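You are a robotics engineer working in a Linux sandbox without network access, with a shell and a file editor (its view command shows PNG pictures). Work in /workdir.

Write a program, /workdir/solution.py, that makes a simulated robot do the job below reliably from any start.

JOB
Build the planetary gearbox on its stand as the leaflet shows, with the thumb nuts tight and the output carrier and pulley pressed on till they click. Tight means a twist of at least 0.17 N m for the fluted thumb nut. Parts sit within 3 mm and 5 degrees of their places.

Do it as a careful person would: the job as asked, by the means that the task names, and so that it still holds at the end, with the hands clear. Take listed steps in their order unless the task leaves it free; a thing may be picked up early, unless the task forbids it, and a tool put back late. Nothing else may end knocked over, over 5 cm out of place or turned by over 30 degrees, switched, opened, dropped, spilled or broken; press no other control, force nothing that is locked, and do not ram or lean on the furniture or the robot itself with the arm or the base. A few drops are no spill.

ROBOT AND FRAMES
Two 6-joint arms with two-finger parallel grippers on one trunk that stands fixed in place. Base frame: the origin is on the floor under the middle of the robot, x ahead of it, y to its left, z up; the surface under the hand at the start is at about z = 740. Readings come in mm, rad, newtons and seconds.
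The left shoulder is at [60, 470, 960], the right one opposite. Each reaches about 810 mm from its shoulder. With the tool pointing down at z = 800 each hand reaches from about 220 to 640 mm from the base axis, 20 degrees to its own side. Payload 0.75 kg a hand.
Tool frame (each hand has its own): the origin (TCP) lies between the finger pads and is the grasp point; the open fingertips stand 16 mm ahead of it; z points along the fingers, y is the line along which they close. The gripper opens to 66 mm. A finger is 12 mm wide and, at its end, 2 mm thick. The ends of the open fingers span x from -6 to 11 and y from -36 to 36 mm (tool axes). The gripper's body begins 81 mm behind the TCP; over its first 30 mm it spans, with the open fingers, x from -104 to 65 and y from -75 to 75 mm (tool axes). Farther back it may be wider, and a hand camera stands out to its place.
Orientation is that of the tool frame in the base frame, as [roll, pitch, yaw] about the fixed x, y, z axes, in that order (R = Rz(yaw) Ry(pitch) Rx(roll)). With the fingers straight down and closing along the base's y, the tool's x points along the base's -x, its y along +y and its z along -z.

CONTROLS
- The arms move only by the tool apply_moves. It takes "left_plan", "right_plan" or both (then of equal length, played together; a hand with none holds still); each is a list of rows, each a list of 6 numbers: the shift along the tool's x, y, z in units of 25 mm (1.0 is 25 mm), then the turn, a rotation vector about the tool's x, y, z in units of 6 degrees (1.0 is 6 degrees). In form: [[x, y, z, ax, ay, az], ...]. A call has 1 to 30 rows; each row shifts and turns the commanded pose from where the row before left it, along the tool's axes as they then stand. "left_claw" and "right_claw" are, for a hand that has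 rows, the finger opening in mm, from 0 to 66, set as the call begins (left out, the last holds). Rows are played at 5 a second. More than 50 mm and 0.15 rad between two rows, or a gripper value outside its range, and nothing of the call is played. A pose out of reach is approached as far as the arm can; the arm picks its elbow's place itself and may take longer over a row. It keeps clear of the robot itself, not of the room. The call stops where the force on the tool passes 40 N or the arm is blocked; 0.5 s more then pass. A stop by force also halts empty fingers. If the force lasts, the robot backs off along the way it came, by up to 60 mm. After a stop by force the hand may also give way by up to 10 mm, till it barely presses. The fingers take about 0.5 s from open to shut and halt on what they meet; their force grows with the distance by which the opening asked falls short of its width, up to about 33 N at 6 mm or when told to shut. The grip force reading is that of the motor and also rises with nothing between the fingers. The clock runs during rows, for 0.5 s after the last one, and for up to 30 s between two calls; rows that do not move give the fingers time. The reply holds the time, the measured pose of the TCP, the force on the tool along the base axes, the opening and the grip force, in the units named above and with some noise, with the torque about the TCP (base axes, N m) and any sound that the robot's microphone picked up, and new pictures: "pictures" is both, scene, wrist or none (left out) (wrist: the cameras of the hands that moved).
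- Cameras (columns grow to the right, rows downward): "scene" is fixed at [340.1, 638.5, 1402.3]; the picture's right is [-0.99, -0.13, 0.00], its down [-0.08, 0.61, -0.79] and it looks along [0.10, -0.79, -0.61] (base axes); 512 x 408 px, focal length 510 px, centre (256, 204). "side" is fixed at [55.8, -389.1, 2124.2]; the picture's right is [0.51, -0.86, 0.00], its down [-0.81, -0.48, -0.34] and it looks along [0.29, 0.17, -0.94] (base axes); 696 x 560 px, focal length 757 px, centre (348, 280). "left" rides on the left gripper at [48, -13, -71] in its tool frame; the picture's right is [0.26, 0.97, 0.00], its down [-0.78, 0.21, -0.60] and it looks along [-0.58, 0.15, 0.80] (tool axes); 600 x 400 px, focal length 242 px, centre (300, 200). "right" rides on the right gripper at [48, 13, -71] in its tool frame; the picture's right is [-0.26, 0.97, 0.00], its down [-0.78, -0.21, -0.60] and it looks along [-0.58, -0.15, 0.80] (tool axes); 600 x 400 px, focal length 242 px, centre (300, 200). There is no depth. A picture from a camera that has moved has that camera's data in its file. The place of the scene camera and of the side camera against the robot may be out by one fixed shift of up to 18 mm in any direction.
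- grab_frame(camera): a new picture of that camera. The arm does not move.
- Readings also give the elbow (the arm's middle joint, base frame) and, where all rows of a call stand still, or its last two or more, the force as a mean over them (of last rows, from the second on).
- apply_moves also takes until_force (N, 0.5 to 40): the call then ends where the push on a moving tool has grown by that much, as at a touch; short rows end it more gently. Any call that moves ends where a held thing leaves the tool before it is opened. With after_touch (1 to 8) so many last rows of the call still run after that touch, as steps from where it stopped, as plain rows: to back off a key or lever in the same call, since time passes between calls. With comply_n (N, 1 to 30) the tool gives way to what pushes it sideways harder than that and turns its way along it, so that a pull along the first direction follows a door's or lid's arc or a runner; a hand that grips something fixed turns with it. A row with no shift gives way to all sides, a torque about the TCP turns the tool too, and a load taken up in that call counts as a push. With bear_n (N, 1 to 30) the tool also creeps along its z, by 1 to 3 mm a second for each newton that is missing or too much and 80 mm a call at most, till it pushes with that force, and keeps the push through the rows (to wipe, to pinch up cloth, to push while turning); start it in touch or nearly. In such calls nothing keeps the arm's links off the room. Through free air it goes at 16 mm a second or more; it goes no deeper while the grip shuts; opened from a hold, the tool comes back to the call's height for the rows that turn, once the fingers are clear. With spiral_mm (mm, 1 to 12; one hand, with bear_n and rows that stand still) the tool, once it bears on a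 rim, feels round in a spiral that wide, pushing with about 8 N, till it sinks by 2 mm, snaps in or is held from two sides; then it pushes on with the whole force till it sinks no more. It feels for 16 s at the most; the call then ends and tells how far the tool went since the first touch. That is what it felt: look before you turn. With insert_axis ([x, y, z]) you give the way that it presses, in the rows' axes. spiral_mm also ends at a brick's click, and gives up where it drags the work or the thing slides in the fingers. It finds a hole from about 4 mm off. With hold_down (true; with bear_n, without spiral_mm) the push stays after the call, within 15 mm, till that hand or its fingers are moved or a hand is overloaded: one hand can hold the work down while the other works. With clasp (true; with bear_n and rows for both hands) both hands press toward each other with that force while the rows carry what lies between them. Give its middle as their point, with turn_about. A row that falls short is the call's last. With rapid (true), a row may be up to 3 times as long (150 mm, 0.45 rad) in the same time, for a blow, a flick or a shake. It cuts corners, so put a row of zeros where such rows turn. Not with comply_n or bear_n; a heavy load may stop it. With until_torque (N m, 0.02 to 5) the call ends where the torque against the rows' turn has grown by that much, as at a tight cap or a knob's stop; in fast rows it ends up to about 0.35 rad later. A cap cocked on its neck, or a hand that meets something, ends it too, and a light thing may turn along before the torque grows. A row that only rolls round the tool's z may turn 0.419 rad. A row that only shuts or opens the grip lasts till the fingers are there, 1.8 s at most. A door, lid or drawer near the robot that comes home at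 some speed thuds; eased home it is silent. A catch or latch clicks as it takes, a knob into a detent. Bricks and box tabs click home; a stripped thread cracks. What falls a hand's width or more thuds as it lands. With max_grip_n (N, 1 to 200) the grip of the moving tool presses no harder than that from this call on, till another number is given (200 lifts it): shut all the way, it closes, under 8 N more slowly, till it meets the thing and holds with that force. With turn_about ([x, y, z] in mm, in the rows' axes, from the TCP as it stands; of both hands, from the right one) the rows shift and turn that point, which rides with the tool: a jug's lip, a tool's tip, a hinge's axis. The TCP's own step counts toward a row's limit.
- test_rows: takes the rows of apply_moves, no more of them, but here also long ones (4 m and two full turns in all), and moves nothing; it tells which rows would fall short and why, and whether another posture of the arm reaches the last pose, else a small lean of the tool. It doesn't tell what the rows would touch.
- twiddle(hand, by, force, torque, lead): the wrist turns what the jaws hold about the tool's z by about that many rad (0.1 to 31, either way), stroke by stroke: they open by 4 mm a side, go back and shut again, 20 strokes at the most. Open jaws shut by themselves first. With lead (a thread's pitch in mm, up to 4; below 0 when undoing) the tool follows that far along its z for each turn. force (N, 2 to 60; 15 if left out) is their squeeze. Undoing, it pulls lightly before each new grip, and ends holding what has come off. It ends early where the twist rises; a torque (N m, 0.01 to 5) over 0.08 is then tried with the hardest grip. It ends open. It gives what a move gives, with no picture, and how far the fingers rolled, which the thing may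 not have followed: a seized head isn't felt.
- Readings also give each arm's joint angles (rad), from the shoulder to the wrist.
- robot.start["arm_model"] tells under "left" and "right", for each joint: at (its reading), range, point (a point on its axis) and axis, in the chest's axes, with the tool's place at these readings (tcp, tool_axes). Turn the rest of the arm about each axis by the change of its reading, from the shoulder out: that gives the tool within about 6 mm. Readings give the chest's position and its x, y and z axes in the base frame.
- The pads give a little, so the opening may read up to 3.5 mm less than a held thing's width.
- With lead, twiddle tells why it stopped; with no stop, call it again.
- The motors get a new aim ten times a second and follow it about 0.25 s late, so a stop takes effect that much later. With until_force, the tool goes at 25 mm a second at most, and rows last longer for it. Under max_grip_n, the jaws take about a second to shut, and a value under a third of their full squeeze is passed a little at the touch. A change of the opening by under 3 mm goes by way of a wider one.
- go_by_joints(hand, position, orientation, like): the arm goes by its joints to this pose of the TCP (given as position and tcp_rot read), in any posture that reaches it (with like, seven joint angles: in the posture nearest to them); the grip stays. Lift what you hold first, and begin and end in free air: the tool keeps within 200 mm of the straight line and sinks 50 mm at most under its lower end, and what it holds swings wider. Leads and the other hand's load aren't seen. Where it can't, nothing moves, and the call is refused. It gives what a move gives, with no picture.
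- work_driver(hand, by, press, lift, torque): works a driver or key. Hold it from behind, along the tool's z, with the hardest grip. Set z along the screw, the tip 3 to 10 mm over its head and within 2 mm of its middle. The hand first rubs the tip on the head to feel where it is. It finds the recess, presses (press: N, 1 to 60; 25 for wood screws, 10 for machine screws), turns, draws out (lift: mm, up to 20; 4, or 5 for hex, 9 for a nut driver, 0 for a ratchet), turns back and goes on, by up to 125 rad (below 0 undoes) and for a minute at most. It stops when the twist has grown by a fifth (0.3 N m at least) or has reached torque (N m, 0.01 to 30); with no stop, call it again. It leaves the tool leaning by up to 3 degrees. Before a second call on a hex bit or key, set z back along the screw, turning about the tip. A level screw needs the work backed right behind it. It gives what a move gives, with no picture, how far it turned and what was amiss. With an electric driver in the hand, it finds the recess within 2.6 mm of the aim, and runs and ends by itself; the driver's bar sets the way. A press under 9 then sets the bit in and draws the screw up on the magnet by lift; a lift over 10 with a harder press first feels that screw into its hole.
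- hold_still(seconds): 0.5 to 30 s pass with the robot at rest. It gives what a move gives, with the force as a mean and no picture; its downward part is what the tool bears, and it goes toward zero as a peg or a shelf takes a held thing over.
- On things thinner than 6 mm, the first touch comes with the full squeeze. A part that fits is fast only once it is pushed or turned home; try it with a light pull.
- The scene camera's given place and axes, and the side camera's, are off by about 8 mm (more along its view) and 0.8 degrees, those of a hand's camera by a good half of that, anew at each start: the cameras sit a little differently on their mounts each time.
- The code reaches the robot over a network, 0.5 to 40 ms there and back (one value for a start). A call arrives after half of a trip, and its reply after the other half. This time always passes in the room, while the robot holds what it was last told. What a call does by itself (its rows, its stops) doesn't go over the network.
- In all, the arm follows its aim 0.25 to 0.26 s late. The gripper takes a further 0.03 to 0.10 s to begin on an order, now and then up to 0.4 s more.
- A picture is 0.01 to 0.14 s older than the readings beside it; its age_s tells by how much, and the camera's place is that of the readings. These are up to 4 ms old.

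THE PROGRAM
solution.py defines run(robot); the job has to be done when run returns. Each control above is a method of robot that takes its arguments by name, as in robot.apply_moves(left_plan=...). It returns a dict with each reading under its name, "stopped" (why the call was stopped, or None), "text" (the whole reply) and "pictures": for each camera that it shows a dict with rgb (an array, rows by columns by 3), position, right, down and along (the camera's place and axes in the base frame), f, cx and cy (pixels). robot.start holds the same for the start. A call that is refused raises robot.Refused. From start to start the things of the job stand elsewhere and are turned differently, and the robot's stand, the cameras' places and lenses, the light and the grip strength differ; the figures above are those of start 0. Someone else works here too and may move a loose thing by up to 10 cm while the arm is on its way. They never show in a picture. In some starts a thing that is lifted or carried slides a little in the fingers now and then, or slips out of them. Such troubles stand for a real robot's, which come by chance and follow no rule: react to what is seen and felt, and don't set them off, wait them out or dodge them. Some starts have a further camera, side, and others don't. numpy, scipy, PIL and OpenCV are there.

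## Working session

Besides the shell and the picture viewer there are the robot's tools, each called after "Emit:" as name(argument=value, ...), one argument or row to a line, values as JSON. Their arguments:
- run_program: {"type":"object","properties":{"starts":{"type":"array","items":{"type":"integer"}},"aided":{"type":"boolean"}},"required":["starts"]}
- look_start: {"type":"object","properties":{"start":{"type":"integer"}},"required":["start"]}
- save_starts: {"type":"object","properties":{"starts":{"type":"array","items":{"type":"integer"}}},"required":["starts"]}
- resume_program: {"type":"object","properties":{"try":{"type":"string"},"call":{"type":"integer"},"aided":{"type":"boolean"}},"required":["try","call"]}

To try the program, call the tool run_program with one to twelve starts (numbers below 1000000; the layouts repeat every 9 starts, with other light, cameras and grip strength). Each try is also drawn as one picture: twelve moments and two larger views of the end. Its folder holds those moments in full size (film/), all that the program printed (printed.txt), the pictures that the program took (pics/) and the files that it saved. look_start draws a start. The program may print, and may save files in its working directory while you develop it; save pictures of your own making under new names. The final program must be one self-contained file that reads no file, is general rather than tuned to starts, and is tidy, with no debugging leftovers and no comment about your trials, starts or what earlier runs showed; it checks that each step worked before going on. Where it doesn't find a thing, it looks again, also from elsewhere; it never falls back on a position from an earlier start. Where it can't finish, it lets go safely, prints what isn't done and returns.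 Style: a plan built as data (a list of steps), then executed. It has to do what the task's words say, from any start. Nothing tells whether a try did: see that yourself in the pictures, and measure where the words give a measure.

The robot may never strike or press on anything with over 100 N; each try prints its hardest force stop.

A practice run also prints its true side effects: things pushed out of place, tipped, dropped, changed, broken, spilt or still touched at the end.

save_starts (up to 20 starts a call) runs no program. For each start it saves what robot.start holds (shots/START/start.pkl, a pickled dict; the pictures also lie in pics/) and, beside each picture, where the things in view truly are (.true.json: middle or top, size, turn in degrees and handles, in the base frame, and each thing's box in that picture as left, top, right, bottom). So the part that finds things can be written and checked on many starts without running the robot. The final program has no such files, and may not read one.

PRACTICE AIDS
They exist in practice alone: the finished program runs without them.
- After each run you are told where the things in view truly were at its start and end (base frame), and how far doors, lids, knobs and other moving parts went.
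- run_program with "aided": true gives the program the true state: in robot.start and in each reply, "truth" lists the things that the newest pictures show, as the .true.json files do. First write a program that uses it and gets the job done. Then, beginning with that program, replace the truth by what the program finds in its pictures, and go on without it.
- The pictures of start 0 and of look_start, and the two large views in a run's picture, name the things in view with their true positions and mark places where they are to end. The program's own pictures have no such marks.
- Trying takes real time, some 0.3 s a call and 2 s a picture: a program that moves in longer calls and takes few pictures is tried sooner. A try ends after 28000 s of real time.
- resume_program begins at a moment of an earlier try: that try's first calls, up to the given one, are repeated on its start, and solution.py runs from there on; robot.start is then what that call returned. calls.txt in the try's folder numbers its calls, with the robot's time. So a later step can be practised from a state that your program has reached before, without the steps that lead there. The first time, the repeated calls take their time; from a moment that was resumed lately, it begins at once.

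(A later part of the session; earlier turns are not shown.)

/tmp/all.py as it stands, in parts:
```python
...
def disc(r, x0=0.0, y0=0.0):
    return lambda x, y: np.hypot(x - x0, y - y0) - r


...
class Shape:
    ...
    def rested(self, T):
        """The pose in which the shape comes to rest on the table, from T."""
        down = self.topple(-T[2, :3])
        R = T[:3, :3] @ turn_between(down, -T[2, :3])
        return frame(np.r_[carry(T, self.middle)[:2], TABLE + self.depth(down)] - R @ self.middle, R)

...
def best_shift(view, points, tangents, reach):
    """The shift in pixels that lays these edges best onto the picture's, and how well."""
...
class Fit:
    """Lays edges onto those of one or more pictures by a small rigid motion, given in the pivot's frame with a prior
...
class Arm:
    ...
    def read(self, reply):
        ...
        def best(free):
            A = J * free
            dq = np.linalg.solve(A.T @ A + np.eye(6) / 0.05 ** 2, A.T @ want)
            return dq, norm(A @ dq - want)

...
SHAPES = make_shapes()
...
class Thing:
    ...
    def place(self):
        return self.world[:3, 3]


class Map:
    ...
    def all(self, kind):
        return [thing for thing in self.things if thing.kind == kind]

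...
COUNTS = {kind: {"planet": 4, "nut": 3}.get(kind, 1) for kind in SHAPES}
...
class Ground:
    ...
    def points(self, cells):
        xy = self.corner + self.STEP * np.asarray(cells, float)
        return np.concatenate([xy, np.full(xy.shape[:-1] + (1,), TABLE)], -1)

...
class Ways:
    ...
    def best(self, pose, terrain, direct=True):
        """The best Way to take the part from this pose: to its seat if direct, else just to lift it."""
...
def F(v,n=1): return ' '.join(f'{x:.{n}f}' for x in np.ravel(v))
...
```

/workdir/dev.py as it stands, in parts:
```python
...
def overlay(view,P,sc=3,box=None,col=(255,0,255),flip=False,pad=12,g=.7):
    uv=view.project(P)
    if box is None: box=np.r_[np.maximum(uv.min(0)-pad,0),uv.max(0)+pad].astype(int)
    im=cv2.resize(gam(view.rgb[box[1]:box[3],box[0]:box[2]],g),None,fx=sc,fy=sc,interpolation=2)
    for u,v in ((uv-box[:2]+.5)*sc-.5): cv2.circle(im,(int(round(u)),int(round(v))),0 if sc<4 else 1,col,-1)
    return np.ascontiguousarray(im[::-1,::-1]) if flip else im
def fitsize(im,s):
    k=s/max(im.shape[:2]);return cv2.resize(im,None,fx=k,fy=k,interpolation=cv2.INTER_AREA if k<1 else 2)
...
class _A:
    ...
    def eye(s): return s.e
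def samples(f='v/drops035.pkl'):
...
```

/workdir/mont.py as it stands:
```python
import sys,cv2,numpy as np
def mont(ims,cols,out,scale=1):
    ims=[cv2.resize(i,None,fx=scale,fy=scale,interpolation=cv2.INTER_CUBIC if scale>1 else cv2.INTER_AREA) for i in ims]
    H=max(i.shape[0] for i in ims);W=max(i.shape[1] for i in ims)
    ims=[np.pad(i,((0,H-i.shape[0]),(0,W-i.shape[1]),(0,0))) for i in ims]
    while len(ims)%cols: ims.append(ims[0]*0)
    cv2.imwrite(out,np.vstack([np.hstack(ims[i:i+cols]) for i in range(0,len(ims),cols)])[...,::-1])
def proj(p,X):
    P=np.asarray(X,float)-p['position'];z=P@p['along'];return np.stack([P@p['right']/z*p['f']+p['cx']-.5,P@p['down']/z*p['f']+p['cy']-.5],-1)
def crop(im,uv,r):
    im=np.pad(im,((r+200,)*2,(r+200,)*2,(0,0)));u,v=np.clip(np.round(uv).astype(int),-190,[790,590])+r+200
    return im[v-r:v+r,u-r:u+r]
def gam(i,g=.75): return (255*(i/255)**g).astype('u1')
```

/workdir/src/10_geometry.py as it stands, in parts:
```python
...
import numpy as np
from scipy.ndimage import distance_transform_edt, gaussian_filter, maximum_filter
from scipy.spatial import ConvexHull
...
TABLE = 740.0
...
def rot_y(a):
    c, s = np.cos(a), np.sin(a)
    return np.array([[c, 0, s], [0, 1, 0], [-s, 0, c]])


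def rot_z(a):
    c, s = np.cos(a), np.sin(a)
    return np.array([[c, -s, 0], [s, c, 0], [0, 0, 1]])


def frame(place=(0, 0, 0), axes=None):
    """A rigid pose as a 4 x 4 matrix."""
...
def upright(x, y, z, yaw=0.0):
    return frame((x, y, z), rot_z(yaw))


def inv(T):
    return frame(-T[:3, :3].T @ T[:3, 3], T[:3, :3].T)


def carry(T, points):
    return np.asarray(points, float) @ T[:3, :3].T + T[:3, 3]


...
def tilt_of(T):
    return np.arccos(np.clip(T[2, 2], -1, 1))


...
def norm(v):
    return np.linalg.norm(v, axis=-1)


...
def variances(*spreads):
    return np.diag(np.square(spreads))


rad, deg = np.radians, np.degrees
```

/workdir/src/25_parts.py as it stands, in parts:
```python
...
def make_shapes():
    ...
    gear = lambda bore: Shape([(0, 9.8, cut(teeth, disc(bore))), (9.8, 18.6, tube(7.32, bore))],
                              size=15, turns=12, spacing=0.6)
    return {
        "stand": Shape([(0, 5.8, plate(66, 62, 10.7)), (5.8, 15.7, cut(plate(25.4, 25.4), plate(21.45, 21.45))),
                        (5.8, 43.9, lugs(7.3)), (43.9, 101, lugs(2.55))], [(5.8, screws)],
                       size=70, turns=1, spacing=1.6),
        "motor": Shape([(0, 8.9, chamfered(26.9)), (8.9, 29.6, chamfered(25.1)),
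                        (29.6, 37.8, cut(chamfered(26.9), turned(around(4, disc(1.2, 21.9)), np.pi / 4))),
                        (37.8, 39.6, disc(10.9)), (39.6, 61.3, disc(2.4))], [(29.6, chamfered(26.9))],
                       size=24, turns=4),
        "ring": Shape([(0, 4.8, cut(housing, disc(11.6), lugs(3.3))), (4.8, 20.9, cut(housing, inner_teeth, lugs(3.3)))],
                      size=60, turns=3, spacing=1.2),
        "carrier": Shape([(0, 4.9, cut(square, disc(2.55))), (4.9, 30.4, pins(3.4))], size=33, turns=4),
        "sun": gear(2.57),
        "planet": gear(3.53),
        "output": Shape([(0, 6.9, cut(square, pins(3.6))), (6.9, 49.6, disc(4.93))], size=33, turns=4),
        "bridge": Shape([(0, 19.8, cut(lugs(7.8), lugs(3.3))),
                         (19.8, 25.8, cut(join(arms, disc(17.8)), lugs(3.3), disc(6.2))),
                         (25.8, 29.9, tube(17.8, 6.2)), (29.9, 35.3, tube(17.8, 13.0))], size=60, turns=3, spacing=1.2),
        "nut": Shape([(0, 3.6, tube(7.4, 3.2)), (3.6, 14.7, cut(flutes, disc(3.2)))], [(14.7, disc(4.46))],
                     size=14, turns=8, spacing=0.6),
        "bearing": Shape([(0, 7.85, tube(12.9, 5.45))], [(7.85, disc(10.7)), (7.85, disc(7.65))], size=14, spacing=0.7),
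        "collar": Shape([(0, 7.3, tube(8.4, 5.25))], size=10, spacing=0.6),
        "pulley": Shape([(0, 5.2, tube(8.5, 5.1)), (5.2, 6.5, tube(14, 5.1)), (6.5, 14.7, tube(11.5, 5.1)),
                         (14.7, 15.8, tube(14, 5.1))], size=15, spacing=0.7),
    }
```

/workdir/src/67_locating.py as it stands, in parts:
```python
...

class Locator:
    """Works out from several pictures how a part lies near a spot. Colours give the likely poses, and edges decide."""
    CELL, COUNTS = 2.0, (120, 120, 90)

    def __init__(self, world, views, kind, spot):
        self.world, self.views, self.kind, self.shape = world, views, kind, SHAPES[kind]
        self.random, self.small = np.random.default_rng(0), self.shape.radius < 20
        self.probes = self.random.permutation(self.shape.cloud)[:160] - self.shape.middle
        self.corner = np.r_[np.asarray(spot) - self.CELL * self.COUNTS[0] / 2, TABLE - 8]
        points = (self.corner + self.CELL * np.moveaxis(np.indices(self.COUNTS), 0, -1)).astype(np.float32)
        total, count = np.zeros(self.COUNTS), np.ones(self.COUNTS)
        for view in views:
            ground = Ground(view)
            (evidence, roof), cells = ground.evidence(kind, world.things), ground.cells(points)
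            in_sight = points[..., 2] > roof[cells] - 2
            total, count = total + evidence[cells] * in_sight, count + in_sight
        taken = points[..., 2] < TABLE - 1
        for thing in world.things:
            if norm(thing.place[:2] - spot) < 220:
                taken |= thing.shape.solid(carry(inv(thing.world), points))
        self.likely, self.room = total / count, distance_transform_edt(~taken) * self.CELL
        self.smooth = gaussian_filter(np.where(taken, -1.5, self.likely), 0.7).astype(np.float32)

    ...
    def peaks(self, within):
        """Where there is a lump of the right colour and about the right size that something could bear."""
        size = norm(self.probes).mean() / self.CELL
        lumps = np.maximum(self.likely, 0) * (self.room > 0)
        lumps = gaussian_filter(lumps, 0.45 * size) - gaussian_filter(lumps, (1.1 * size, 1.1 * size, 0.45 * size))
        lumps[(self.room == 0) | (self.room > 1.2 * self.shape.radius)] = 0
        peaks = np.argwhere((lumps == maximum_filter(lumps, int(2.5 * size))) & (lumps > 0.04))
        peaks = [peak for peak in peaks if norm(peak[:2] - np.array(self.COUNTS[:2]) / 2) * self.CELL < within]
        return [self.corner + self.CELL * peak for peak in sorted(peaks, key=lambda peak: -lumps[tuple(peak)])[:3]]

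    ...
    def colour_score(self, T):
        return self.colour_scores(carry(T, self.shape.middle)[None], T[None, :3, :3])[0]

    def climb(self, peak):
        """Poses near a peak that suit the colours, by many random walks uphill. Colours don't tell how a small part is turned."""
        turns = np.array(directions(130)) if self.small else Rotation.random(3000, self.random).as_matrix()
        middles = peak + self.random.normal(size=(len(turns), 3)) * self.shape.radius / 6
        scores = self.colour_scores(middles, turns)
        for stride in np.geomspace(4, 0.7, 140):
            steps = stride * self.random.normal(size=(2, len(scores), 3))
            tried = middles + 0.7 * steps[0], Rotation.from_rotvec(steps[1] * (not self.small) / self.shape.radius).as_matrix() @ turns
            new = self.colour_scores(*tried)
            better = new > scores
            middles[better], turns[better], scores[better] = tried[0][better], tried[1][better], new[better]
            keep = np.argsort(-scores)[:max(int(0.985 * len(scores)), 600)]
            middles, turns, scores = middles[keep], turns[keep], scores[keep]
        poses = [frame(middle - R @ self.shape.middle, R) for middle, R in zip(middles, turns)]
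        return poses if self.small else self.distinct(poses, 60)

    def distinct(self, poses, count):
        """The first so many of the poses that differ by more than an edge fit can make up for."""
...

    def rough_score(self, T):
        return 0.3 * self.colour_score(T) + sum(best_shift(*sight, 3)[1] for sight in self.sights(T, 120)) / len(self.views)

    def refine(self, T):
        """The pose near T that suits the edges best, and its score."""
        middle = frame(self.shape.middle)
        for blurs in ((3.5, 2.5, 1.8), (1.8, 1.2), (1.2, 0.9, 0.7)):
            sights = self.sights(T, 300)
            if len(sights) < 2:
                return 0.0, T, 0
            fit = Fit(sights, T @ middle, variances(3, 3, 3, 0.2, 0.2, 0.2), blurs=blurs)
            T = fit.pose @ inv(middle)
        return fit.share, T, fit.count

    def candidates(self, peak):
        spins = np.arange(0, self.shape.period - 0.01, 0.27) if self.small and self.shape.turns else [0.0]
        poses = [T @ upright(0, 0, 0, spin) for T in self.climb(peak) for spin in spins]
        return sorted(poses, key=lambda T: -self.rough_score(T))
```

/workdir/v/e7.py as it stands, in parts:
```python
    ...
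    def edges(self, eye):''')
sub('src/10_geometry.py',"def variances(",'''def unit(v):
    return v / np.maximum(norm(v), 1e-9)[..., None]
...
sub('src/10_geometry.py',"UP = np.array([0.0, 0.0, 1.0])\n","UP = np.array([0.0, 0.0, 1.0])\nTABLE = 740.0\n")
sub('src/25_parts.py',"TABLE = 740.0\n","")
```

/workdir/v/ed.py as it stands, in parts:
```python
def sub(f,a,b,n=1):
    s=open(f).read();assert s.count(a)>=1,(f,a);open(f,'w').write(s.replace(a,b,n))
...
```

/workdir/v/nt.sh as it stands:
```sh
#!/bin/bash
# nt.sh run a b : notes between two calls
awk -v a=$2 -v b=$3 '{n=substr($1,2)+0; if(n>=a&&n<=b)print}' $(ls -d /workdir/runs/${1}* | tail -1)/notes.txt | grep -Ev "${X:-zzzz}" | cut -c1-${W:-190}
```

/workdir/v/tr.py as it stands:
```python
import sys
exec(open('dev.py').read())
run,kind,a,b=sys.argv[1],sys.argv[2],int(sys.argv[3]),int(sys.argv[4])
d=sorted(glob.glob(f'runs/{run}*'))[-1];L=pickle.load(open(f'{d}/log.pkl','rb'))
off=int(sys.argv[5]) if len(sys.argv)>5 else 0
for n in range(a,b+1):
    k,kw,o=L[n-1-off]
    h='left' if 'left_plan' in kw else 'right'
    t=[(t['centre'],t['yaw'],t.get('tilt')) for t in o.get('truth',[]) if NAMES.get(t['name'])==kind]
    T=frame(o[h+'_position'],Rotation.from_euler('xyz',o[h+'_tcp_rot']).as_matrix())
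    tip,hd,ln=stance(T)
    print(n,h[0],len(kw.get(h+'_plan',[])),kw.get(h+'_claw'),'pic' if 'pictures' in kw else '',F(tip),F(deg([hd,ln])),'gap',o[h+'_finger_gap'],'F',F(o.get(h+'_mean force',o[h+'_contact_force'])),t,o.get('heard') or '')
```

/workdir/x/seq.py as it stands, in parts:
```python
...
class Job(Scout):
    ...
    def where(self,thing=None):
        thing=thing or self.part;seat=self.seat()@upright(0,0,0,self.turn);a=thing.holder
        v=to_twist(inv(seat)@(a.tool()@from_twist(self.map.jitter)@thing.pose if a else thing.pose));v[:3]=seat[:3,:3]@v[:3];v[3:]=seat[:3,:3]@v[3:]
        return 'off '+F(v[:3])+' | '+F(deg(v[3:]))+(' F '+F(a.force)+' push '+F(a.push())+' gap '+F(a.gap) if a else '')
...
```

```bash
cd /workdir && cat > v/e8.py <<'E'
exec(open('v/ed.py').read())
f='src/67_locating.py'
s=open(f).read();s=s[:s.index("    def rough_score")]+'''    def rough_score(self, T):
        return 0.3 * self.colour_score(T) + sum(best_shift(*sight, 3)[1] for sight in self.sights(T, 120)) / len(self.views)

    def refine(self, T):
        """The pose near T that suits the edges best. It scores less if it hangs in the air or cuts into something."""
        middle = frame(self.shape.middle)
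        for blurs in ((3.5, 2.5, 1.8), (1.8, 1.2), (1.2, 0.9, 0.7)):
            sights = self.sights(T, 300)
            if len(sights) < 2:
                return Guess(-1.0, 0.0, T)
            fit = Fit(sights, T @ middle, variances(3, 3, 3, 0.2, 0.2, 0.2), blurs=blurs)
            T = fit.pose @ inv(middle)
        room = map_coordinates(self.room, (carry(T, self.shape.cloud) - self.corner).T / self.CELL, order=1, mode="nearest").min()
        score = fit.share * (fit.count / 700) ** 0.25 + 0.3 * self.colour_score(T) - 0.03 * max(abs(room) - 1.5, 0)
        return Guess(score, fit.share, T)

    def variants(self, T):
        """The pose turned over onto each side, and as it would come to rest on the table."""
        middle = frame(self.shape.middle)
        turns = [rot_z(a) @ rot_y(b) for a in rad([0, 90, 180, 270]) for b in rad([90, 180])] + [np.eye(3)]
        poses = [T @ middle @ frame(axes=R) @ inv(middle) for R in turns]
        return poses + [self.shape.rested(P) for P in poses if P[2, 3] < TABLE + 2 * self.shape.radius]

    def best_of(self, poses, count):
        spins = np.arange(0, self.shape.period - 0.01, 0.27) if self.small and self.shape.turns else [0.0]
        poses = sorted((T @ upright(0, 0, 0, spin) for T in poses for spin in spins), key=lambda T: -self.rough_score(T))
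        return [self.refine(T) for T in poses[:count]]

    def locate(self, within, hints=()):
        """The best Guess within so many mm of the spot, or None if it isn't good enough."""
        guesses = [self.refine(T) for T in hints]
        for peak in self.peaks(within):
            guesses += self.best_of(self.climb(peak), 30)
        for _ in range(2):
            guesses.sort(key=lambda guess: -guess.score)
            guesses += self.best_of([P for T in self.distinct([guess.pose for guess in guesses], 2) for P in self.variants(T)], 15)
        self.guesses = guesses  # dev
        return max(guesses, key=lambda guess: guess.score, default=None)
'''
open(f,'w').write(s)
sub(f,"self.likely, self.room = total / count, distance_transform_edt(~taken) * self.CELL","self.likely = total / count\n        self.room = self.CELL * np.where(taken, 0.5 - distance_transform_edt(taken), distance_transform_edt(~taken) - 0.5)")
sub(f,"taken = points[..., 2] < TABLE - 1","taken = points[..., 2] < TABLE")
sub(f,"self.CELL * self.COUNTS[0] / 2, TABLE - 8]","self.CELL * self.COUNTS[0] / 2, TABLE - 9]")
sub(f,"(self.room == 0) |","(self.room < 0) |")
sub(f,"self.distinct(poses, 60)","self.distinct(poses, 120)")
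sub(f,"class Locator:",'Guess = namedtuple("Guess", "score share pose")\n\n\nclass Locator:')
sub('src/10_geometry.py',"gaussian_filter, maximum_filter","gaussian_filter, map_coordinates, maximum_filter")
sub('src/25_parts.py',"[(29.6, chamfered(26.9))],\n                       size=24","\n                       [(z, chamfered(26.9)) for z in (8.9, 29.6)], size=24")
sub('src/25_parts.py',"disc(2.4))], \n","disc(2.4))],\n")
sub('src/25_parts.py',"[(7.85, disc(10.7)), (7.85, disc(7.65))], size=14, spacing=0.7)","[(z, disc(r)) for z in (0, 7.85) for r in (7.65, 10.7)],\n                         size=14, spacing=0.7)")
E
python3 v/e8.py; cat > v/t6.py <<'E'
from dev import *
S=samples()
def centre(s):
    st=s['map'].all('stand')[0].place;true=np.array([535,-90,740] if st[0]<560 else [585,-40,740]);return s['truth']['centre']+st-true
def err(s,T):
    sh=SHAPES[s['kind']];return norm(carry(T,[0,0,sh.top/2])-centre(s))-OFFS.get(s['kind'],0),deg(tilt_of(T))
OFFS={'ring':6.7,'bridge':12.5}
for i in map(int,sys.argv[1:]):
    s=S[i];t0=time.time();tr=s['truth'];near=norm(s['at']-tr['centre'][:2])<70 and s['over'];spot=s['map'].all('stand')[0].place[:2] if near else np.array(tr['centre'][:2])+[10,-10]
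    L=Locator(s['map'],s['views'],s['kind'],spot);L.locate(100 if near else 40);R=sorted(L.guesses,key=lambda g:-g.score)
    o=f"{i} {s['kind']} {tr.get('tilt')} t {time.time()-t0:.0f}"
    for T in L.distinct([g.pose for g in R],3):
        g=next(g for g in R if g.pose is T);o+=' | '+F([g.score,g.share,L.colour_score(T)],2)+' err '+F(err(s,T))
    print(o);pickle.dump([tuple(g) for g in R],open(f'/tmp/R{i}.pkl','wb'));sys.stdout.flush()
E
(./py v/t6.py 0 1 2 3 4 5 6 7 8 9 10 > /tmp/o1 2>&1 &  ./py v/t6.py 11 12 13 14 16 17 18 19 20 21 22 >/tmp/o2 2>&1; wait); cat /tmp/o1 /tmp/o2
```

```text
0 motor 90 t 18 | 0.80 0.68 0.38 err 0.7 89.7 | 0.74 0.69 0.35 err 23.6 89.6 | 0.53 0.53 0.29 err 24.6 90.2
1 ring 0 t 19 | 0.93 0.70 0.63 err 0.2 0.2 | 0.71 0.57 0.48 err 0.2 0.1 | 0.71 0.56 0.50 err 0.1 0.2
2 carrier 4 t 32 | 0.87 0.58 0.68 err 0.6 3.2 | 0.55 0.52 0.52 err 25.6 177.1 | 0.48 0.29 0.72 err 15.4 113.5
3 sun 0 t 37 | 0.76 0.64 0.13 err 0.8 1.2 | 0.64 0.55 0.14 err 0.8 1.2 | 0.63 0.53 0.24 err 3.2 12.7
4 planet 31 t 22 | 0.64 0.53 0.36 err 0.8 30.6 | 0.54 0.46 0.34 err 1.7 31.2 | 0.53 0.45 0.34 err 1.6 43.3
5 planet 97 t 37 | 0.66 0.51 0.60 err 1.3 98.7 | 0.63 0.48 0.62 err 1.1 99.7 | 0.60 0.46 0.57 err 2.5 111.8
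6 nut 180 t 10 | 0.49 0.58 -0.02 err 2.1 176.9 | 0.47 0.57 -0.04 err 2.1 177.0 | 0.22 0.39 0.03 err 2.4 158.5
7 planet 110 t 18 | 0.66 0.57 0.33 err 0.5 108.9 | 0.57 0.51 0.32 err 0.6 107.3 | 0.55 0.49 0.36 err 1.9 97.0
8 output 15 t 27 | 0.88 0.65 0.59 err 0.6 14.2 | 0.50 0.38 0.53 err 0.5 14.5 | 0.38 0.27 0.54 err 1.8 51.3
9 nut 53 t 36 | 0.47 0.46 0.48 err 75.5 61.0 | 0.47 0.44 0.50 err 75.5 61.3 | 0.46 0.45 0.48 err 75.2 59.3
10 bridge 180 t 16 | 0.90 0.70 0.57 err -1.0 179.8 | 0.90 0.69 0.61 err -1.0 179.9 | 0.89 0.70 0.55 err -1.0 179.8
11 nut 0 t 39 | 0.83 0.75 0.37 err 0.6 1.0 | 0.59 0.58 0.45 err 3.7 179.4 | 0.58 0.58 0.43 err 3.7 179.4
12 collar 90 t 10 | 0.78 0.67 0.44 err 1.4 94.3 | 0.77 0.66 0.43 err 1.4 85.7 | 0.67 0.61 0.36 err 3.3 56.2
13 bearing 0 t 18 | 0.89 0.74 0.12 err 0.3 177.4 | 0.88 0.73 0.08 err 0.4 3.2 | 0.51 0.49 0.39 err 76.8 116.8
14 pulley 55 t 12 | 0.64 0.67 0.00 err 1.5 54.9 | 0.47 0.54 -0.08 err 4.0 113.5 | 0.41 0.50 -0.08 err 3.5 136.4
16 pulley 0 t 15 | 0.68 0.53 0.57 err 0.3 4.6 | 0.63 0.47 0.70 err 4.6 169.6 | 0.45 0.33 0.60 err 5.4 141.6
17 bearing 180 t 22 | 0.65 0.58 -0.04 err 1.2 173.8 | 0.64 0.58 -0.09 err 1.2 6.5 | 0.56 0.46 0.24 err 8.9 45.5
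18 collar 90 t 15 | 0.63 0.62 0.19 err 1.1 87.1 | 0.63 0.62 0.17 err 1.1 92.8 | 0.23 0.37 -0.21 err 3.1 135.2
19 nut 41 t 21 | 0.67 0.62 0.22 err 2.0 44.0 | 0.45 0.42 0.28 err 3.3 134.8 | 0.35 0.45 0.03 err 3.7 124.7
20 motor 0 t 17 | 0.78 0.57 0.68 err 0.3 0.6 | 0.46 0.35 0.64 err 13.1 88.1 | 0.46 0.35 0.62 err 13.0 86.5
21 ring 11 t 23 | 0.92 0.66 0.69 err -0.3 10.6 | 0.71 0.56 0.70 err -0.2 169.4 | 0.71 0.53 0.57 err -0.3 10.7
22 carrier 4 t 27 | 1.09 0.73 0.65 err 0.7 3.7 | 0.78 0.68 0.55 err 26.0 175.8 | 0.64 0.45 0.67 err 13.1 110.9
```

```bash
cd /workdir && cat > v/t7.py <<'E'
from dev import *
S=samples();ims=[]
for i,ks in ((0,(0,1)),(16,(0,1))):
    s=S[i];R=pickle.load(open(f'/tmp/R{i}.pkl','rb'));sh=SHAPES[s['kind']]
    L=Locator.__new__(Locator);L.shape=sh;L.world=s['map'];L.views=s['views'];P=L.distinct([r[2] for r in R],3)
    for k in ks:
        row=[]
        for v,p,t in L.sights(P[k],400)[:6]:
            row.append(fitsize(overlay(v,p,3 if i==0 else 6,pad=14),240))
        ims+=row+[np.zeros((10,10,3),'u1')]*(6-len(row))
mont(ims,6,'v/a.png',1)
E
./py v/t7.py
```

```text
(no output)
```

View /workdir/v/a.png

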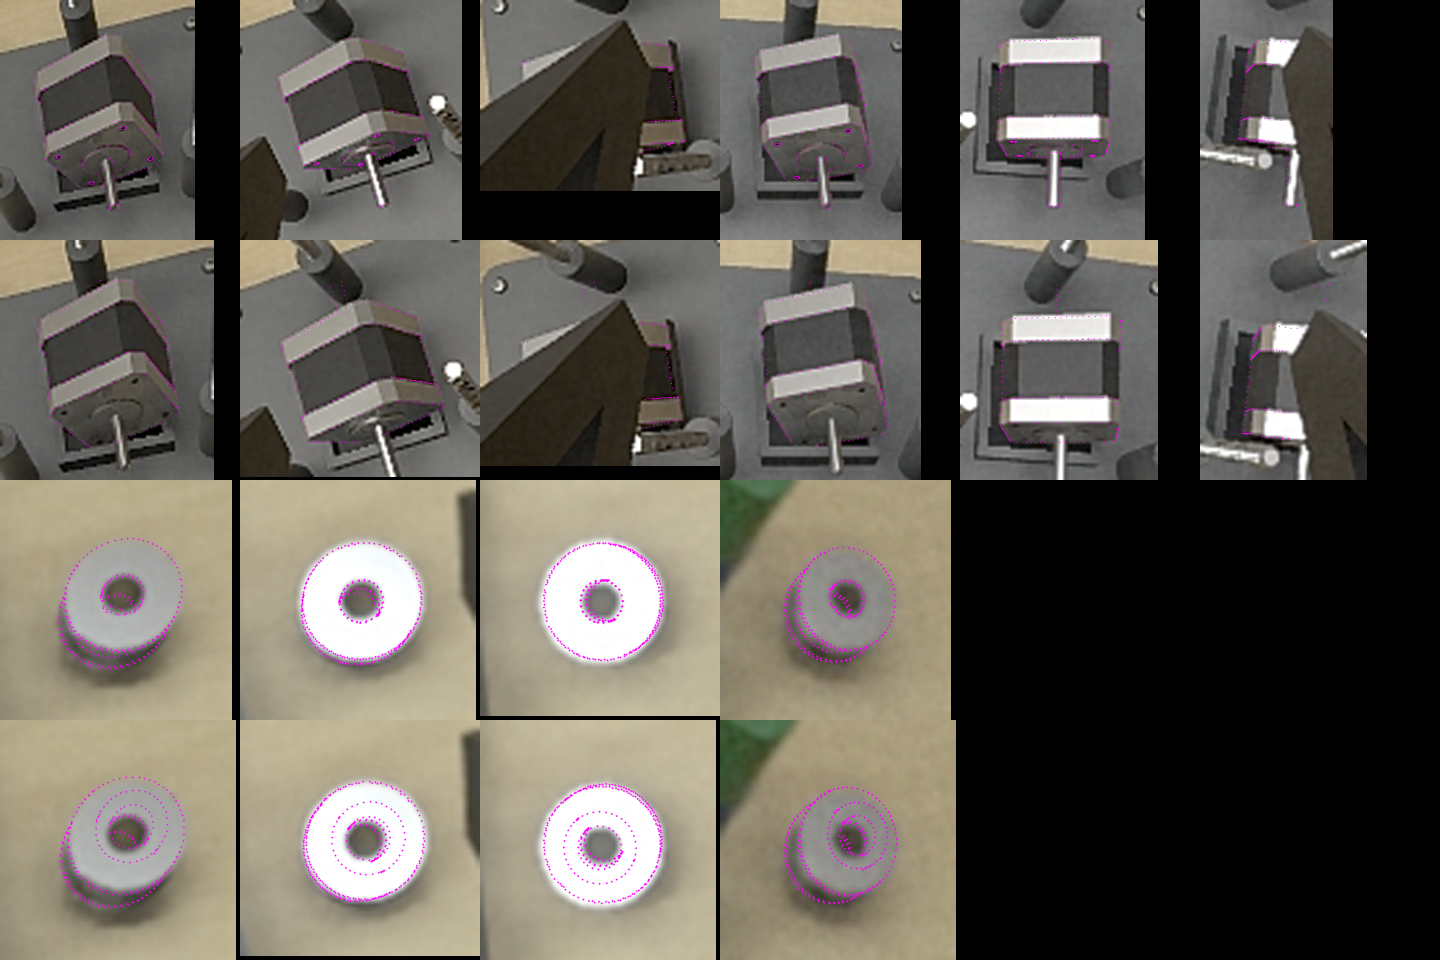

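```bash
cd /workdir
X="look " W=150 v/nt.sh 034_start22 1325 1480 | head -70; grep -h "PLACED bearing" runs/034*/notes.txt | cut -c1-150
```

```text
[1334]  held off 58.5 -330.3 -66.5 | -0.0 0.1 -6.8 F 3.8 0.0 -2.7 push -1.5 gap 24.8 truth [646.0, -370.0, 773.0] yaw -83.0 tilt 0
[1335] MARK bearing0_picked
[1335] TURN 11.1 54.7 38.0
[1337]  held off -0.0 1.4 62.5 | -0.4 -0.4 0.6 F -4.4 -3.2 -0.3 push -0.6 gap 24.8 truth [585.0, -38.0, 902.0] yaw -66.0 tilt 0
[1337] TURN 12.1 54.6 38.0
[1339]  held off 1.6 -1.9 41.9 | 0.1 -0.3 -0.3 F 0.8 0.2 0.9 push 0.8 gap 24.8 truth [587.0, -42.0, 881.0] yaw -67.0 tilt 1
[1341]  held off 0.4 -0.8 34.8 | 0.0 0.0 0.0 F -0.8 -0.3 0.7 push 0.6 gap 24.8 truth [586.0, -41.0, 874.0] yaw -66.0 tilt 1
[1347]  held off -0.4 0.1 31.5 | -0.4 0.7 0.3 F -4.3 -2.9 0.2 push -0.3 gap 24.8 truth [585.0, -40.0, 871.0] yaw -66.0 tilt 1
[1359] off -0.4 -0.5 4.5 | -0.2 -0.1 0.3 F -3.9 -2.3 3.2 push 2.7 gap 24.8 
[1360] off -0.4 -0.4 4.0 | -0.1 0.3 0.1 F -7.3 -5.7 4.8 push 3.5 gap 24.8 
[1361] off -0.3 -0.3 3.8 | 0.0 0.3 0.2 F -7.4 -6.0 5.1 push 3.6 gap 24.8 stuck
[1362] off 0.3 -0.0 2.9 | 0.1 -0.2 -0.0 F -6.8 -5.5 10.4 push 8.9 gap 24.8 stuck
[1366] near bearing True off -0.5 0.2 1.1 | 0.5 -0.3 -0.0
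[1369] PLACED bearing True off -0.4 -0.3 3.9 | 1.3 -0.6 0.1 truth [585.0, -40.0, 843.0] yaw -67.0 tilt 5
[1369] MISHAP it did not stay where it was put
[1369] MARK bearing0_mishap1
[1372] PICK bearing right -0.4 43.0 42.5 13.7
[1373] STOP right None ["right hand out of reach, approached as far as the arm can: row 12 (row 12: the arm can't take that pose from this posture; sh
[1391]  held off -1.0 -0.7 30.6 | 2.6 -1.3 10.2 F 0.5 0.6 -2.2 push -2.0 gap 25.0 truth [584.0, -41.0, 870.0] yaw -67.0 tilt 5
[1392] MARK bearing0_picked
[1392] TURN 11.2 54.0 42.2
[1394]  held off 3.0 1.6 66.3 | 0.9 -0.6 -0.1 F 3.8 3.0 -1.7 push -1.3 gap 25.0 truth [588.0, -39.0, 906.0] yaw -12.0 tilt 2
[1394] TURN 12.2 54.0 41.5
[1396]  held off 0.7 0.1 45.3 | 0.5 0.2 -0.0 F -0.2 0.0 0.8 push 0.6 gap 25.0 truth [586.0, -40.0, 885.0] yaw -12.0 tilt 2
[1398]  held off -0.4 1.0 34.6 | -0.2 -0.4 0.5 F 0.1 -0.2 1.0 push 0.8 gap 25.0 truth [585.0, -39.0, 874.0] yaw -11.0 tilt 1
[1401]  held off -0.5 0.2 30.5 | 0.1 0.1 -0.1 F -2.6 -1.7 0.2 push -0.1 gap 25.0 truth [585.0, -40.0, 870.0] yaw -12.0 tilt 1
[1413] off 0.4 -0.1 5.2 | 0.0 0.1 0.0 F -3.4 -3.1 4.3 push 3.5 gap 25.0 
[1414] off 0.5 -0.0 5.1 | 0.1 0.0 0.1 F -5.8 -4.4 6.0 push 4.8 gap 25.0 stuck
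[1415] off 0.4 -0.1 4.9 | -0.2 -0.1 0.1 F -8.2 -5.5 4.2 push 2.7 gap 25.0 stuck
[1416]  held off 0.2 0.2 5.1 | 0.2 -0.5 0.1 F -7.9 -6.1 5.0 push 3.5 gap 25.0 truth [585.0, -40.0, 844.0] yaw -12.0 tilt 2
[1417] off 0.3 0.2 4.7 | -0.0 -0.3 -0.2 F -8.5 -6.2 4.6 push 3.0 gap 25.0 stuck
[1418] off 0.6 0.9 5.1 | 0.3 -0.3 -0.1 F -4.3 -2.9 4.5 push 3.6 gap 25.0 stuck
[1419] off 0.6 1.0 5.0 | 0.3 -0.3 -0.0 F -5.6 -3.3 4.7 push 3.9 gap 25.0 stuck
[1420] off 0.1 0.7 4.7 | 0.1 0.0 0.1 F -3.3 -2.4 3.4 push 3.0 gap 25.0 stuck
[1421] off 0.1 0.6 4.6 | 0.1 -0.0 0.1 F 0.0 -0.3 4.7 push 4.8 gap 25.0 stuck
[1422] off -0.6 -0.1 4.0 | 0.0 0.5 -0.2 F -3.4 -1.9 5.9 push 5.2 gap 25.0 stuck
[1423] off -0.5 -0.2 3.9 | -0.3 0.1 0.4 F -3.8 -2.2 3.3 push 2.7 gap 25.0 
[1424] off -0.6 -0.4 3.3 | -0.3 0.2 0.1 F -3.0 -2.8 5.3 push 4.6 gap 25.0 stuck
[1428] near bearing True off -0.4 0.1 1.0 | 0.7 -0.5 0.0
[1431] PLACED bearing True off -0.4 -0.4 3.1 | 1.7 -0.8 0.1 truth [585.0, -41.0, 843.0] yaw -12.0 tilt 7
[1431] MISHAP it did not stay where it was put
[1431] MARK bearing0_mishap2
[1434] PICK bearing right 49.6 40.6 42.5 12.8
[1445]  held off -1.3 -1.1 29.1 | 6.9 -5.6 65.2 F 0.0 0.4 -2.2 push -2.0 gap 24.8 truth [584.0, -42.0, 868.0] yaw -12.0 tilt 8
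[1446] MARK bearing0_picked
[1446] TURN 11.1 54.3 34.0
[1448]  held off 2.1 1.6 68.5 | 0.6 -0.8 0.3 F -4.8 -3.7 -0.5 push -0.7 gap 24.8 truth [587.0, -39.0, 908.0] yaw -7.0 tilt 3
[1448] TURN 12.0 54.0 33.6
[1450]  held off 0.6 0.8 43.6 | 0.3 -0.5 -0.0 F 0.6 0.2 1.4 push 1.2 gap 24.8 truth [586.0, -40.0, 883.0] yaw -7.0 tilt 2
[1452]  held off -0.8 0.8 31.6 | -0.0 0.1 0.4 F -1.1 -1.0 0.4 push 0.3 gap 24.8 truth [584.0, -40.0, 871.0] yaw -7.0 tilt 2
[1456]  held off 0.4 -0.3 31.5 | 0.2 0.3 -0.3 F -1.7 -1.3 0.0 push -0.2 gap 24.8 truth [585.0, -41.0, 871.0] yaw -8.0 tilt 2
[1471] off -0.4 -0.0 3.1 | -0.2 0.1 -0.0 F -4.8 -4.8 4.0 push 2.8 gap 24.8 
[1472] off -0.3 -0.0 3.0 | -0.1 0.1 -0.0 F -7.1 -5.6 5.5 push 3.9 gap 24.8 stuck
[1476] near bearing True off -0.3 -0.3 -0.3 | -0.0 -0.0 0.0
[1479] PLACED bearing True off -0.3 -0.3 0.2 | 0.1 -0.1 0.0 truth [585.0, -40.0, 839.0] yaw -8.0 tilt 0
[1479] MARK bearing0_fit
[1479] POOR -inf -inf 10.6
[1479] MISHAP no hand can take it where it lies
[1479] MARK collar0_mishap0
[1479] forget collar 588.4 -419.4 740.0
[1124] PLACED bearing True off 0.0 -0.1 -0.1 | 0.1 0.0 -0.0 truth [536.0, -90.0, 839.0] yaw -104.0 tilt 0
[1369] PLACED bearing True off -0.4 -0.3 3.9 | 1.3 -0.6 0.1 truth [585.0, -40.0, 843.0] yaw -67.0 tilt 5
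[1431] PLACED bearing True off -0.4 -0.4 3.1 | 1.7 -0.8 0.1 truth [585.0, -41.0, 843.0] yaw -12.0 tilt 7
[1479] PLACED bearing True off -0.3 -0.3 0.2 | 0.1 -0.1 0.0 truth [585.0, -40.0, 839.0] yaw -8.0 tilt 0
[1630] PLACED bearing True off -0.2 -0.1 0.3 | 0.3 -0.2 -0.0 truth [585.0, -40.0, 839.0] yaw -25.0 tilt 0
[1419] PLACED bearing True off -0.3 -0.3 0.2 | 0.3 0.1 0.0 truth [585.0, -40.0, 839.0] yaw -7.0 tilt 0
```

```bash
cd /workdir && X="look " W=150 v/nt.sh 034_start19 900 1050 | head -50;  ./py v/tr.py 034_start19 nut 955 982 | cut -c1-120; grep -h TIGHT runs/034*/notes.txt | tr '\n' ' '
```

```text
[904] slow 0 0.38 0.31 0.28 0.18 0.30 0.38 0.27 0.40
[917] slow 0 0.35 0.34 0.26 0.29 0.20 0.34 0.36 0.39
[917] TIGHT 0.28 0.32
[919] MARK nut0_tighten
[919] PICK nut right 19.5 38.0 40.0 12.7
[938]  held off 187.4 -398.0 -64.3 | 0.3 -0.7 24.5 F 6.0 0.4 -2.5 push -0.9 gap 22.6 truth [745.0, -395.0, 774.0] yaw -66.0 tilt 1
[939] MARK nut1_picked
[939] TURN 11.1 55.0 37.6
[941]  held off -1.7 -4.2 55.4 | -0.7 -0.6 1.1 F 2.7 2.4 -0.9 push -0.5 gap 22.5 truth [559.0, -1.0, 895.0] yaw -29.0 tilt 1
[941] TURN 12.1 54.8 37.7
[943]  held off 1.2 0.2 40.9 | 1.1 -0.8 0.1 F 0.5 0.5 0.9 push 0.9 gap 22.5 truth [561.0, 3.0, 881.0] yaw -30.0 tilt 1
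[945]  held off 1.4 -1.9 14.1 | -0.4 0.1 0.0 F -2.5 -2.8 0.6 push -0.0 gap 22.5 truth [561.0, 1.0, 854.0] yaw -30.0 tilt 1
[947]  held off -0.1 0.1 13.4 | 0.0 0.4 -0.2 F 0.1 -0.4 0.9 push 0.8 gap 22.5 truth [560.0, 3.0, 853.0] yaw -30.0 tilt 1
[955] near nut True off -0.2 0.1 6.2 | -0.3 0.1 -0.1
[958] PLACED nut True off -0.2 0.1 5.4 | -0.2 -0.0 -0.0 truth [560.0, 3.0, 845.0] yaw -30.0 tilt 0
[958] MARK nut1_fit
[958] SWING left 50.0 -47.1 -95.1
[959] STOP right None ["right hand out of reach, approached as far as the arm can: row 13 (row 13: the arm can't take that pose from this posture; sho
[981] MISHAP it has come off its stud
[981] MARK nut1_off0
[983] forget nut 555.0 6.7 837.5
[983] PICK nut right 38.4 42.0 40.0 14.0
[996]  held off 69.6 -450.8 -63.3 | 2.0 0.2 12.3 F 3.0 -0.2 -2.6 push -1.5 gap 23.0 truth [627.0, -448.0, 777.0] yaw -123.0 tilt 2
[997] MARK nut1_picked
[997] TURN 12.1 25.7 41.2
[998] STOP right None ["right hand out of reach, approached as far as the arm can: row 12 (row 12: the arm can't take that pose from this posture; sho
[1000] shifted? 0.67 6.31 0.76 0.4 0.0 2.2 1.0 -2.2 -7.5
[1000]  held off 1.8 1.6 70.3 | 1.0 -2.9 -7.1 F -3.7 -4.0 -0.2 push -0.4 gap 22.8 truth [562.0, 5.0, 909.0] yaw -142.0 tilt 2
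[1000] TURN 11.6 33.2 38.8
[1002]  held off 4.0 -2.2 24.1 | 0.0 0.1 -0.6 F -0.2 -0.3 0.9 push 0.7 gap 22.8 truth [564.0, 1.0, 863.0] yaw -136.0 tilt 1
[1004]  held off 0.5 -0.6 14.9 | -0.7 -0.4 0.2 F 0.8 0.3 1.5 push 1.4 gap 22.8 truth [561.0, 3.0, 854.0] yaw -135.0 tilt 1
[1009]  held off 0.5 0.2 13.9 | 0.1 0.1 -0.3 F -3.6 -3.8 -0.2 push -0.8 gap 22.8 truth [561.0, 4.0, 853.0] yaw -135.0 tilt 1
[1019] near nut True off -0.4 -0.1 5.8 | -0.4 0.1 -0.3
[1022] PLACED nut True off -0.4 0.0 5.5 | -0.3 -0.1 -0.3 truth [560.0, 3.0, 845.0] yaw -135.0 tilt 0
[1022] SWING left 50.0 -47.1 -95.1
[1045] MISHAP it has come off its stud
[1045] MARK nut1_off1
[1047] forget nut 554.9 6.8 837.6
[1050] found nut 410.5 45.3 740.0 14.5 0.76
[1050] PICK nut left -95.5 38.0 40.0 14.1
955 r 2 None pic 558.1 6.2 861.5 56.8 36.7 gap 27.6 F 0.4 0.3 -2.0 [([560.0, 3.0, 845.0], -30.0, 0), ([628.0, -449.0, 74
956 r 2 None  557.0 5.5 902.8 56.7 36.8 gap 27.6 F 0.2 -0.1 -1.3 [([560.0, 3.0, 845.0], -30.0, 0), ([628.0, -449.0, 748.
957 r 5 None  520.9 -48.4 910.7 57.9 38.4 gap 27.6 F 4.2 2.7 -0.4 [([560.0, 3.0, 845.0], -30.0, 0), ([628.0, -449.0, 748
958 r 2 None pic 520.5 -48.8 910.3 57.8 38.4 gap 27.6 F 3.9 3.3 -0.7 [([560.0, 3.0, 845.0], -30.0, 0), ([628.0, -449.0, 
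959 r 27 None  468.4 -122.7 1025.0 37.6 63.7 gap 27.6 F 2.9 1.4 -0.6 [([560.0, 3.0, 845.0], -30.0, 0), ([628.0, -449.0, 
960 l 24 36.0  543.0 1.6 906.8 -73.5 49.4 gap 36.4 F -3.8 2.6 0.0 [([560.0, 3.0, 845.0], -30.0, 0), ([628.0, -449.0, 748
961 l 2 None pic 542.9 1.7 906.0 -73.6 49.3 gap 36.4 F -3.8 2.3 0.2 [([560.0, 3.0, 845.0], -30.0, 0), ([628.0, -449.0, 7
962 l 5 None  544.3 2.1 862.9 -73.5 49.0 gap 36.4 F -1.1 0.6 1.1 [([560.0, 3.0, 845.0], -30.0, 0), ([628.0, -449.0, 748.
963 l 2 None pic 544.2 1.8 862.5 -73.6 49.1 gap 36.4 F -0.9 0.9 1.0 [([560.0, 3.0, 845.0], -30.0, 0), ([628.0, -449.0, 7
964 l 3 None  545.8 1.1 844.0 -73.5 49.3 gap 36.4 F 0.7 -0.1 0.1 [([560.0, 3.0, 845.0], -30.0, 0), ([628.0, -449.0, 748.
965 l 2 None pic 545.8 1.1 843.5 -73.4 49.3 gap 36.4 F 0.7 -0.2 1.1 [([560.0, 3.0, 845.0], -30.0, 0), ([628.0, -449.0, 7
966 l 2 None  544.0 1.2 839.0 -73.7 49.2 gap 36.4 F -0.4 0.2 1.1 [([560.0, 3.0, 845.0], -30.0, 0), ([628.0, -449.0, 748.
967 l 4 30.0  542.8 0.1 835.8 -61.4 48.4 gap 30.4 F 2.9 -3.5 -1.0 [([560.0, 3.0, 845.0], -30.0, 0), ([628.0, -449.0, 748
968 l 2 None  543.5 -0.1 837.9 -61.8 48.7 gap 30.4 F 3.6 -2.2 -1.9 [([560.0, 3.0, 845.0], -30.0, 0), ([628.0, -449.0, 74
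969 l 6 20.0  544.2 4.1 840.3 -85.0 49.1 gap 22.9 F -2.9 3.6 1.0 [([560.0, 3.0, 846.0], -49.0, 0), ([628.0, -449.0, 748.
970 l 6 30.0  543.0 -0.3 837.5 -61.7 48.6 gap 29.9 F 4.3 -3.4 -1.2 [([560.0, 3.0, 845.0], -49.0, 0), ([628.0, -449.0, 74
971 l 2 None  543.4 0.2 837.9 -61.4 48.7 gap 29.9 F 3.3 -3.1 -1.7 [([560.0, 3.0, 845.0], -49.0, 0), ([628.0, -449.0, 748
972 l 6 20.0  543.2 1.3 843.1 -85.5 49.3 gap 23.0 F -3.8 1.9 1.7 [([558.0, 1.0, 849.0], -72.0, 1), ([628.0, -449.0, 748.
973 l 6 30.0  543.8 0.1 838.4 -61.6 48.8 gap 30.0 F 3.1 -2.8 -2.2 [([566.0, -254.0, 752.0], -68.0, 90), ([628.0, -449.0,
974 l 6 20.0  543.9 3.1 840.0 -85.2 49.1 gap 20.0 F -3.4 3.1 1.0 [([597.0, -333.0, 752.0], -68.0, 90), ([628.0, -449.0, 
975 l 6 30.0  543.7 -0.5 838.9 -61.8 48.8 gap 30.0 F 3.9 -2.6 -1.9 [([597.0, -333.0, 752.0], -68.0, 90), ([628.0, -449.0
976 l 6 20.0  544.6 3.3 840.0 -84.9 49.2 gap 20.0 F -4.8 1.5 -0.3 [([597.0, -333.0, 752.0], -68.0, 90), ([628.0, -449.0,
977 l 6 30.0  543.8 0.2 837.7 -61.6 48.7 gap 30.0 F 3.6 -2.2 -1.5 [([597.0, -333.0, 752.0], -68.0, 90), ([628.0, -449.0,
978 l 6 20.0  544.3 3.6 840.6 -85.1 49.2 gap 20.0 F -5.3 2.3 0.7 [([597.0, -333.0, 752.0], -68.0, 90), ([628.0, -449.0, 
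979 l 3 30.0  544.3 3.5 840.8 -85.2 49.2 gap 30.0 F -0.1 -0.1 -0.1 [([597.0, -333.0, 752.0], -68.0, 90), ([628.0, -449.0
980 l 2 None pic 544.3 3.6 840.8 -85.2 49.2 gap 30.0 F -0.2 0.0 0.1 [([597.0, -333.0, 752.0], -68.0, 90), ([628.0, -449.
981 l 2 None pic 544.3 3.6 840.8 -85.2 49.2 gap 30.0 F -0.4 0.0 -0.1 [([597.0, -333.0, 752.0], -68.0, 90), ([628.0, -449
982 l 4 None  543.5 3.6 859.9 -85.3 49.1 gap 30.0 F 0.4 -0.6 -1.9 [([597.0, -333.0, 752.0], -68.0, 90), ([628.0, -449.0,
[704] TIGHT 0.32 -0.07 [895] TIGHT 0.36 0.06 [1071] TIGHT 0.28 0.30 [917] TIGHT 0.28 0.32 [1320] TIGHT 0.30 -0.26 [860] TIGHT 0.31 0.07 [1115] TIGHT 0.27 -0.27 [1310] TIGHT 0.27 0.11 [1060] TIGHT 0.28 -0.14 [1363] TIGHT 0.30 -0.10 [1567] TIGHT 0.28 -0.06 [1245] TIGHT 0.29 -0.48 [1491] TIGHT 0.28 -0.38 [875] TIGHT 0.29 -0.47 [1158] TIGHT 0.31 -0.36 [1367] TIGHT 0.35 0.03 
```

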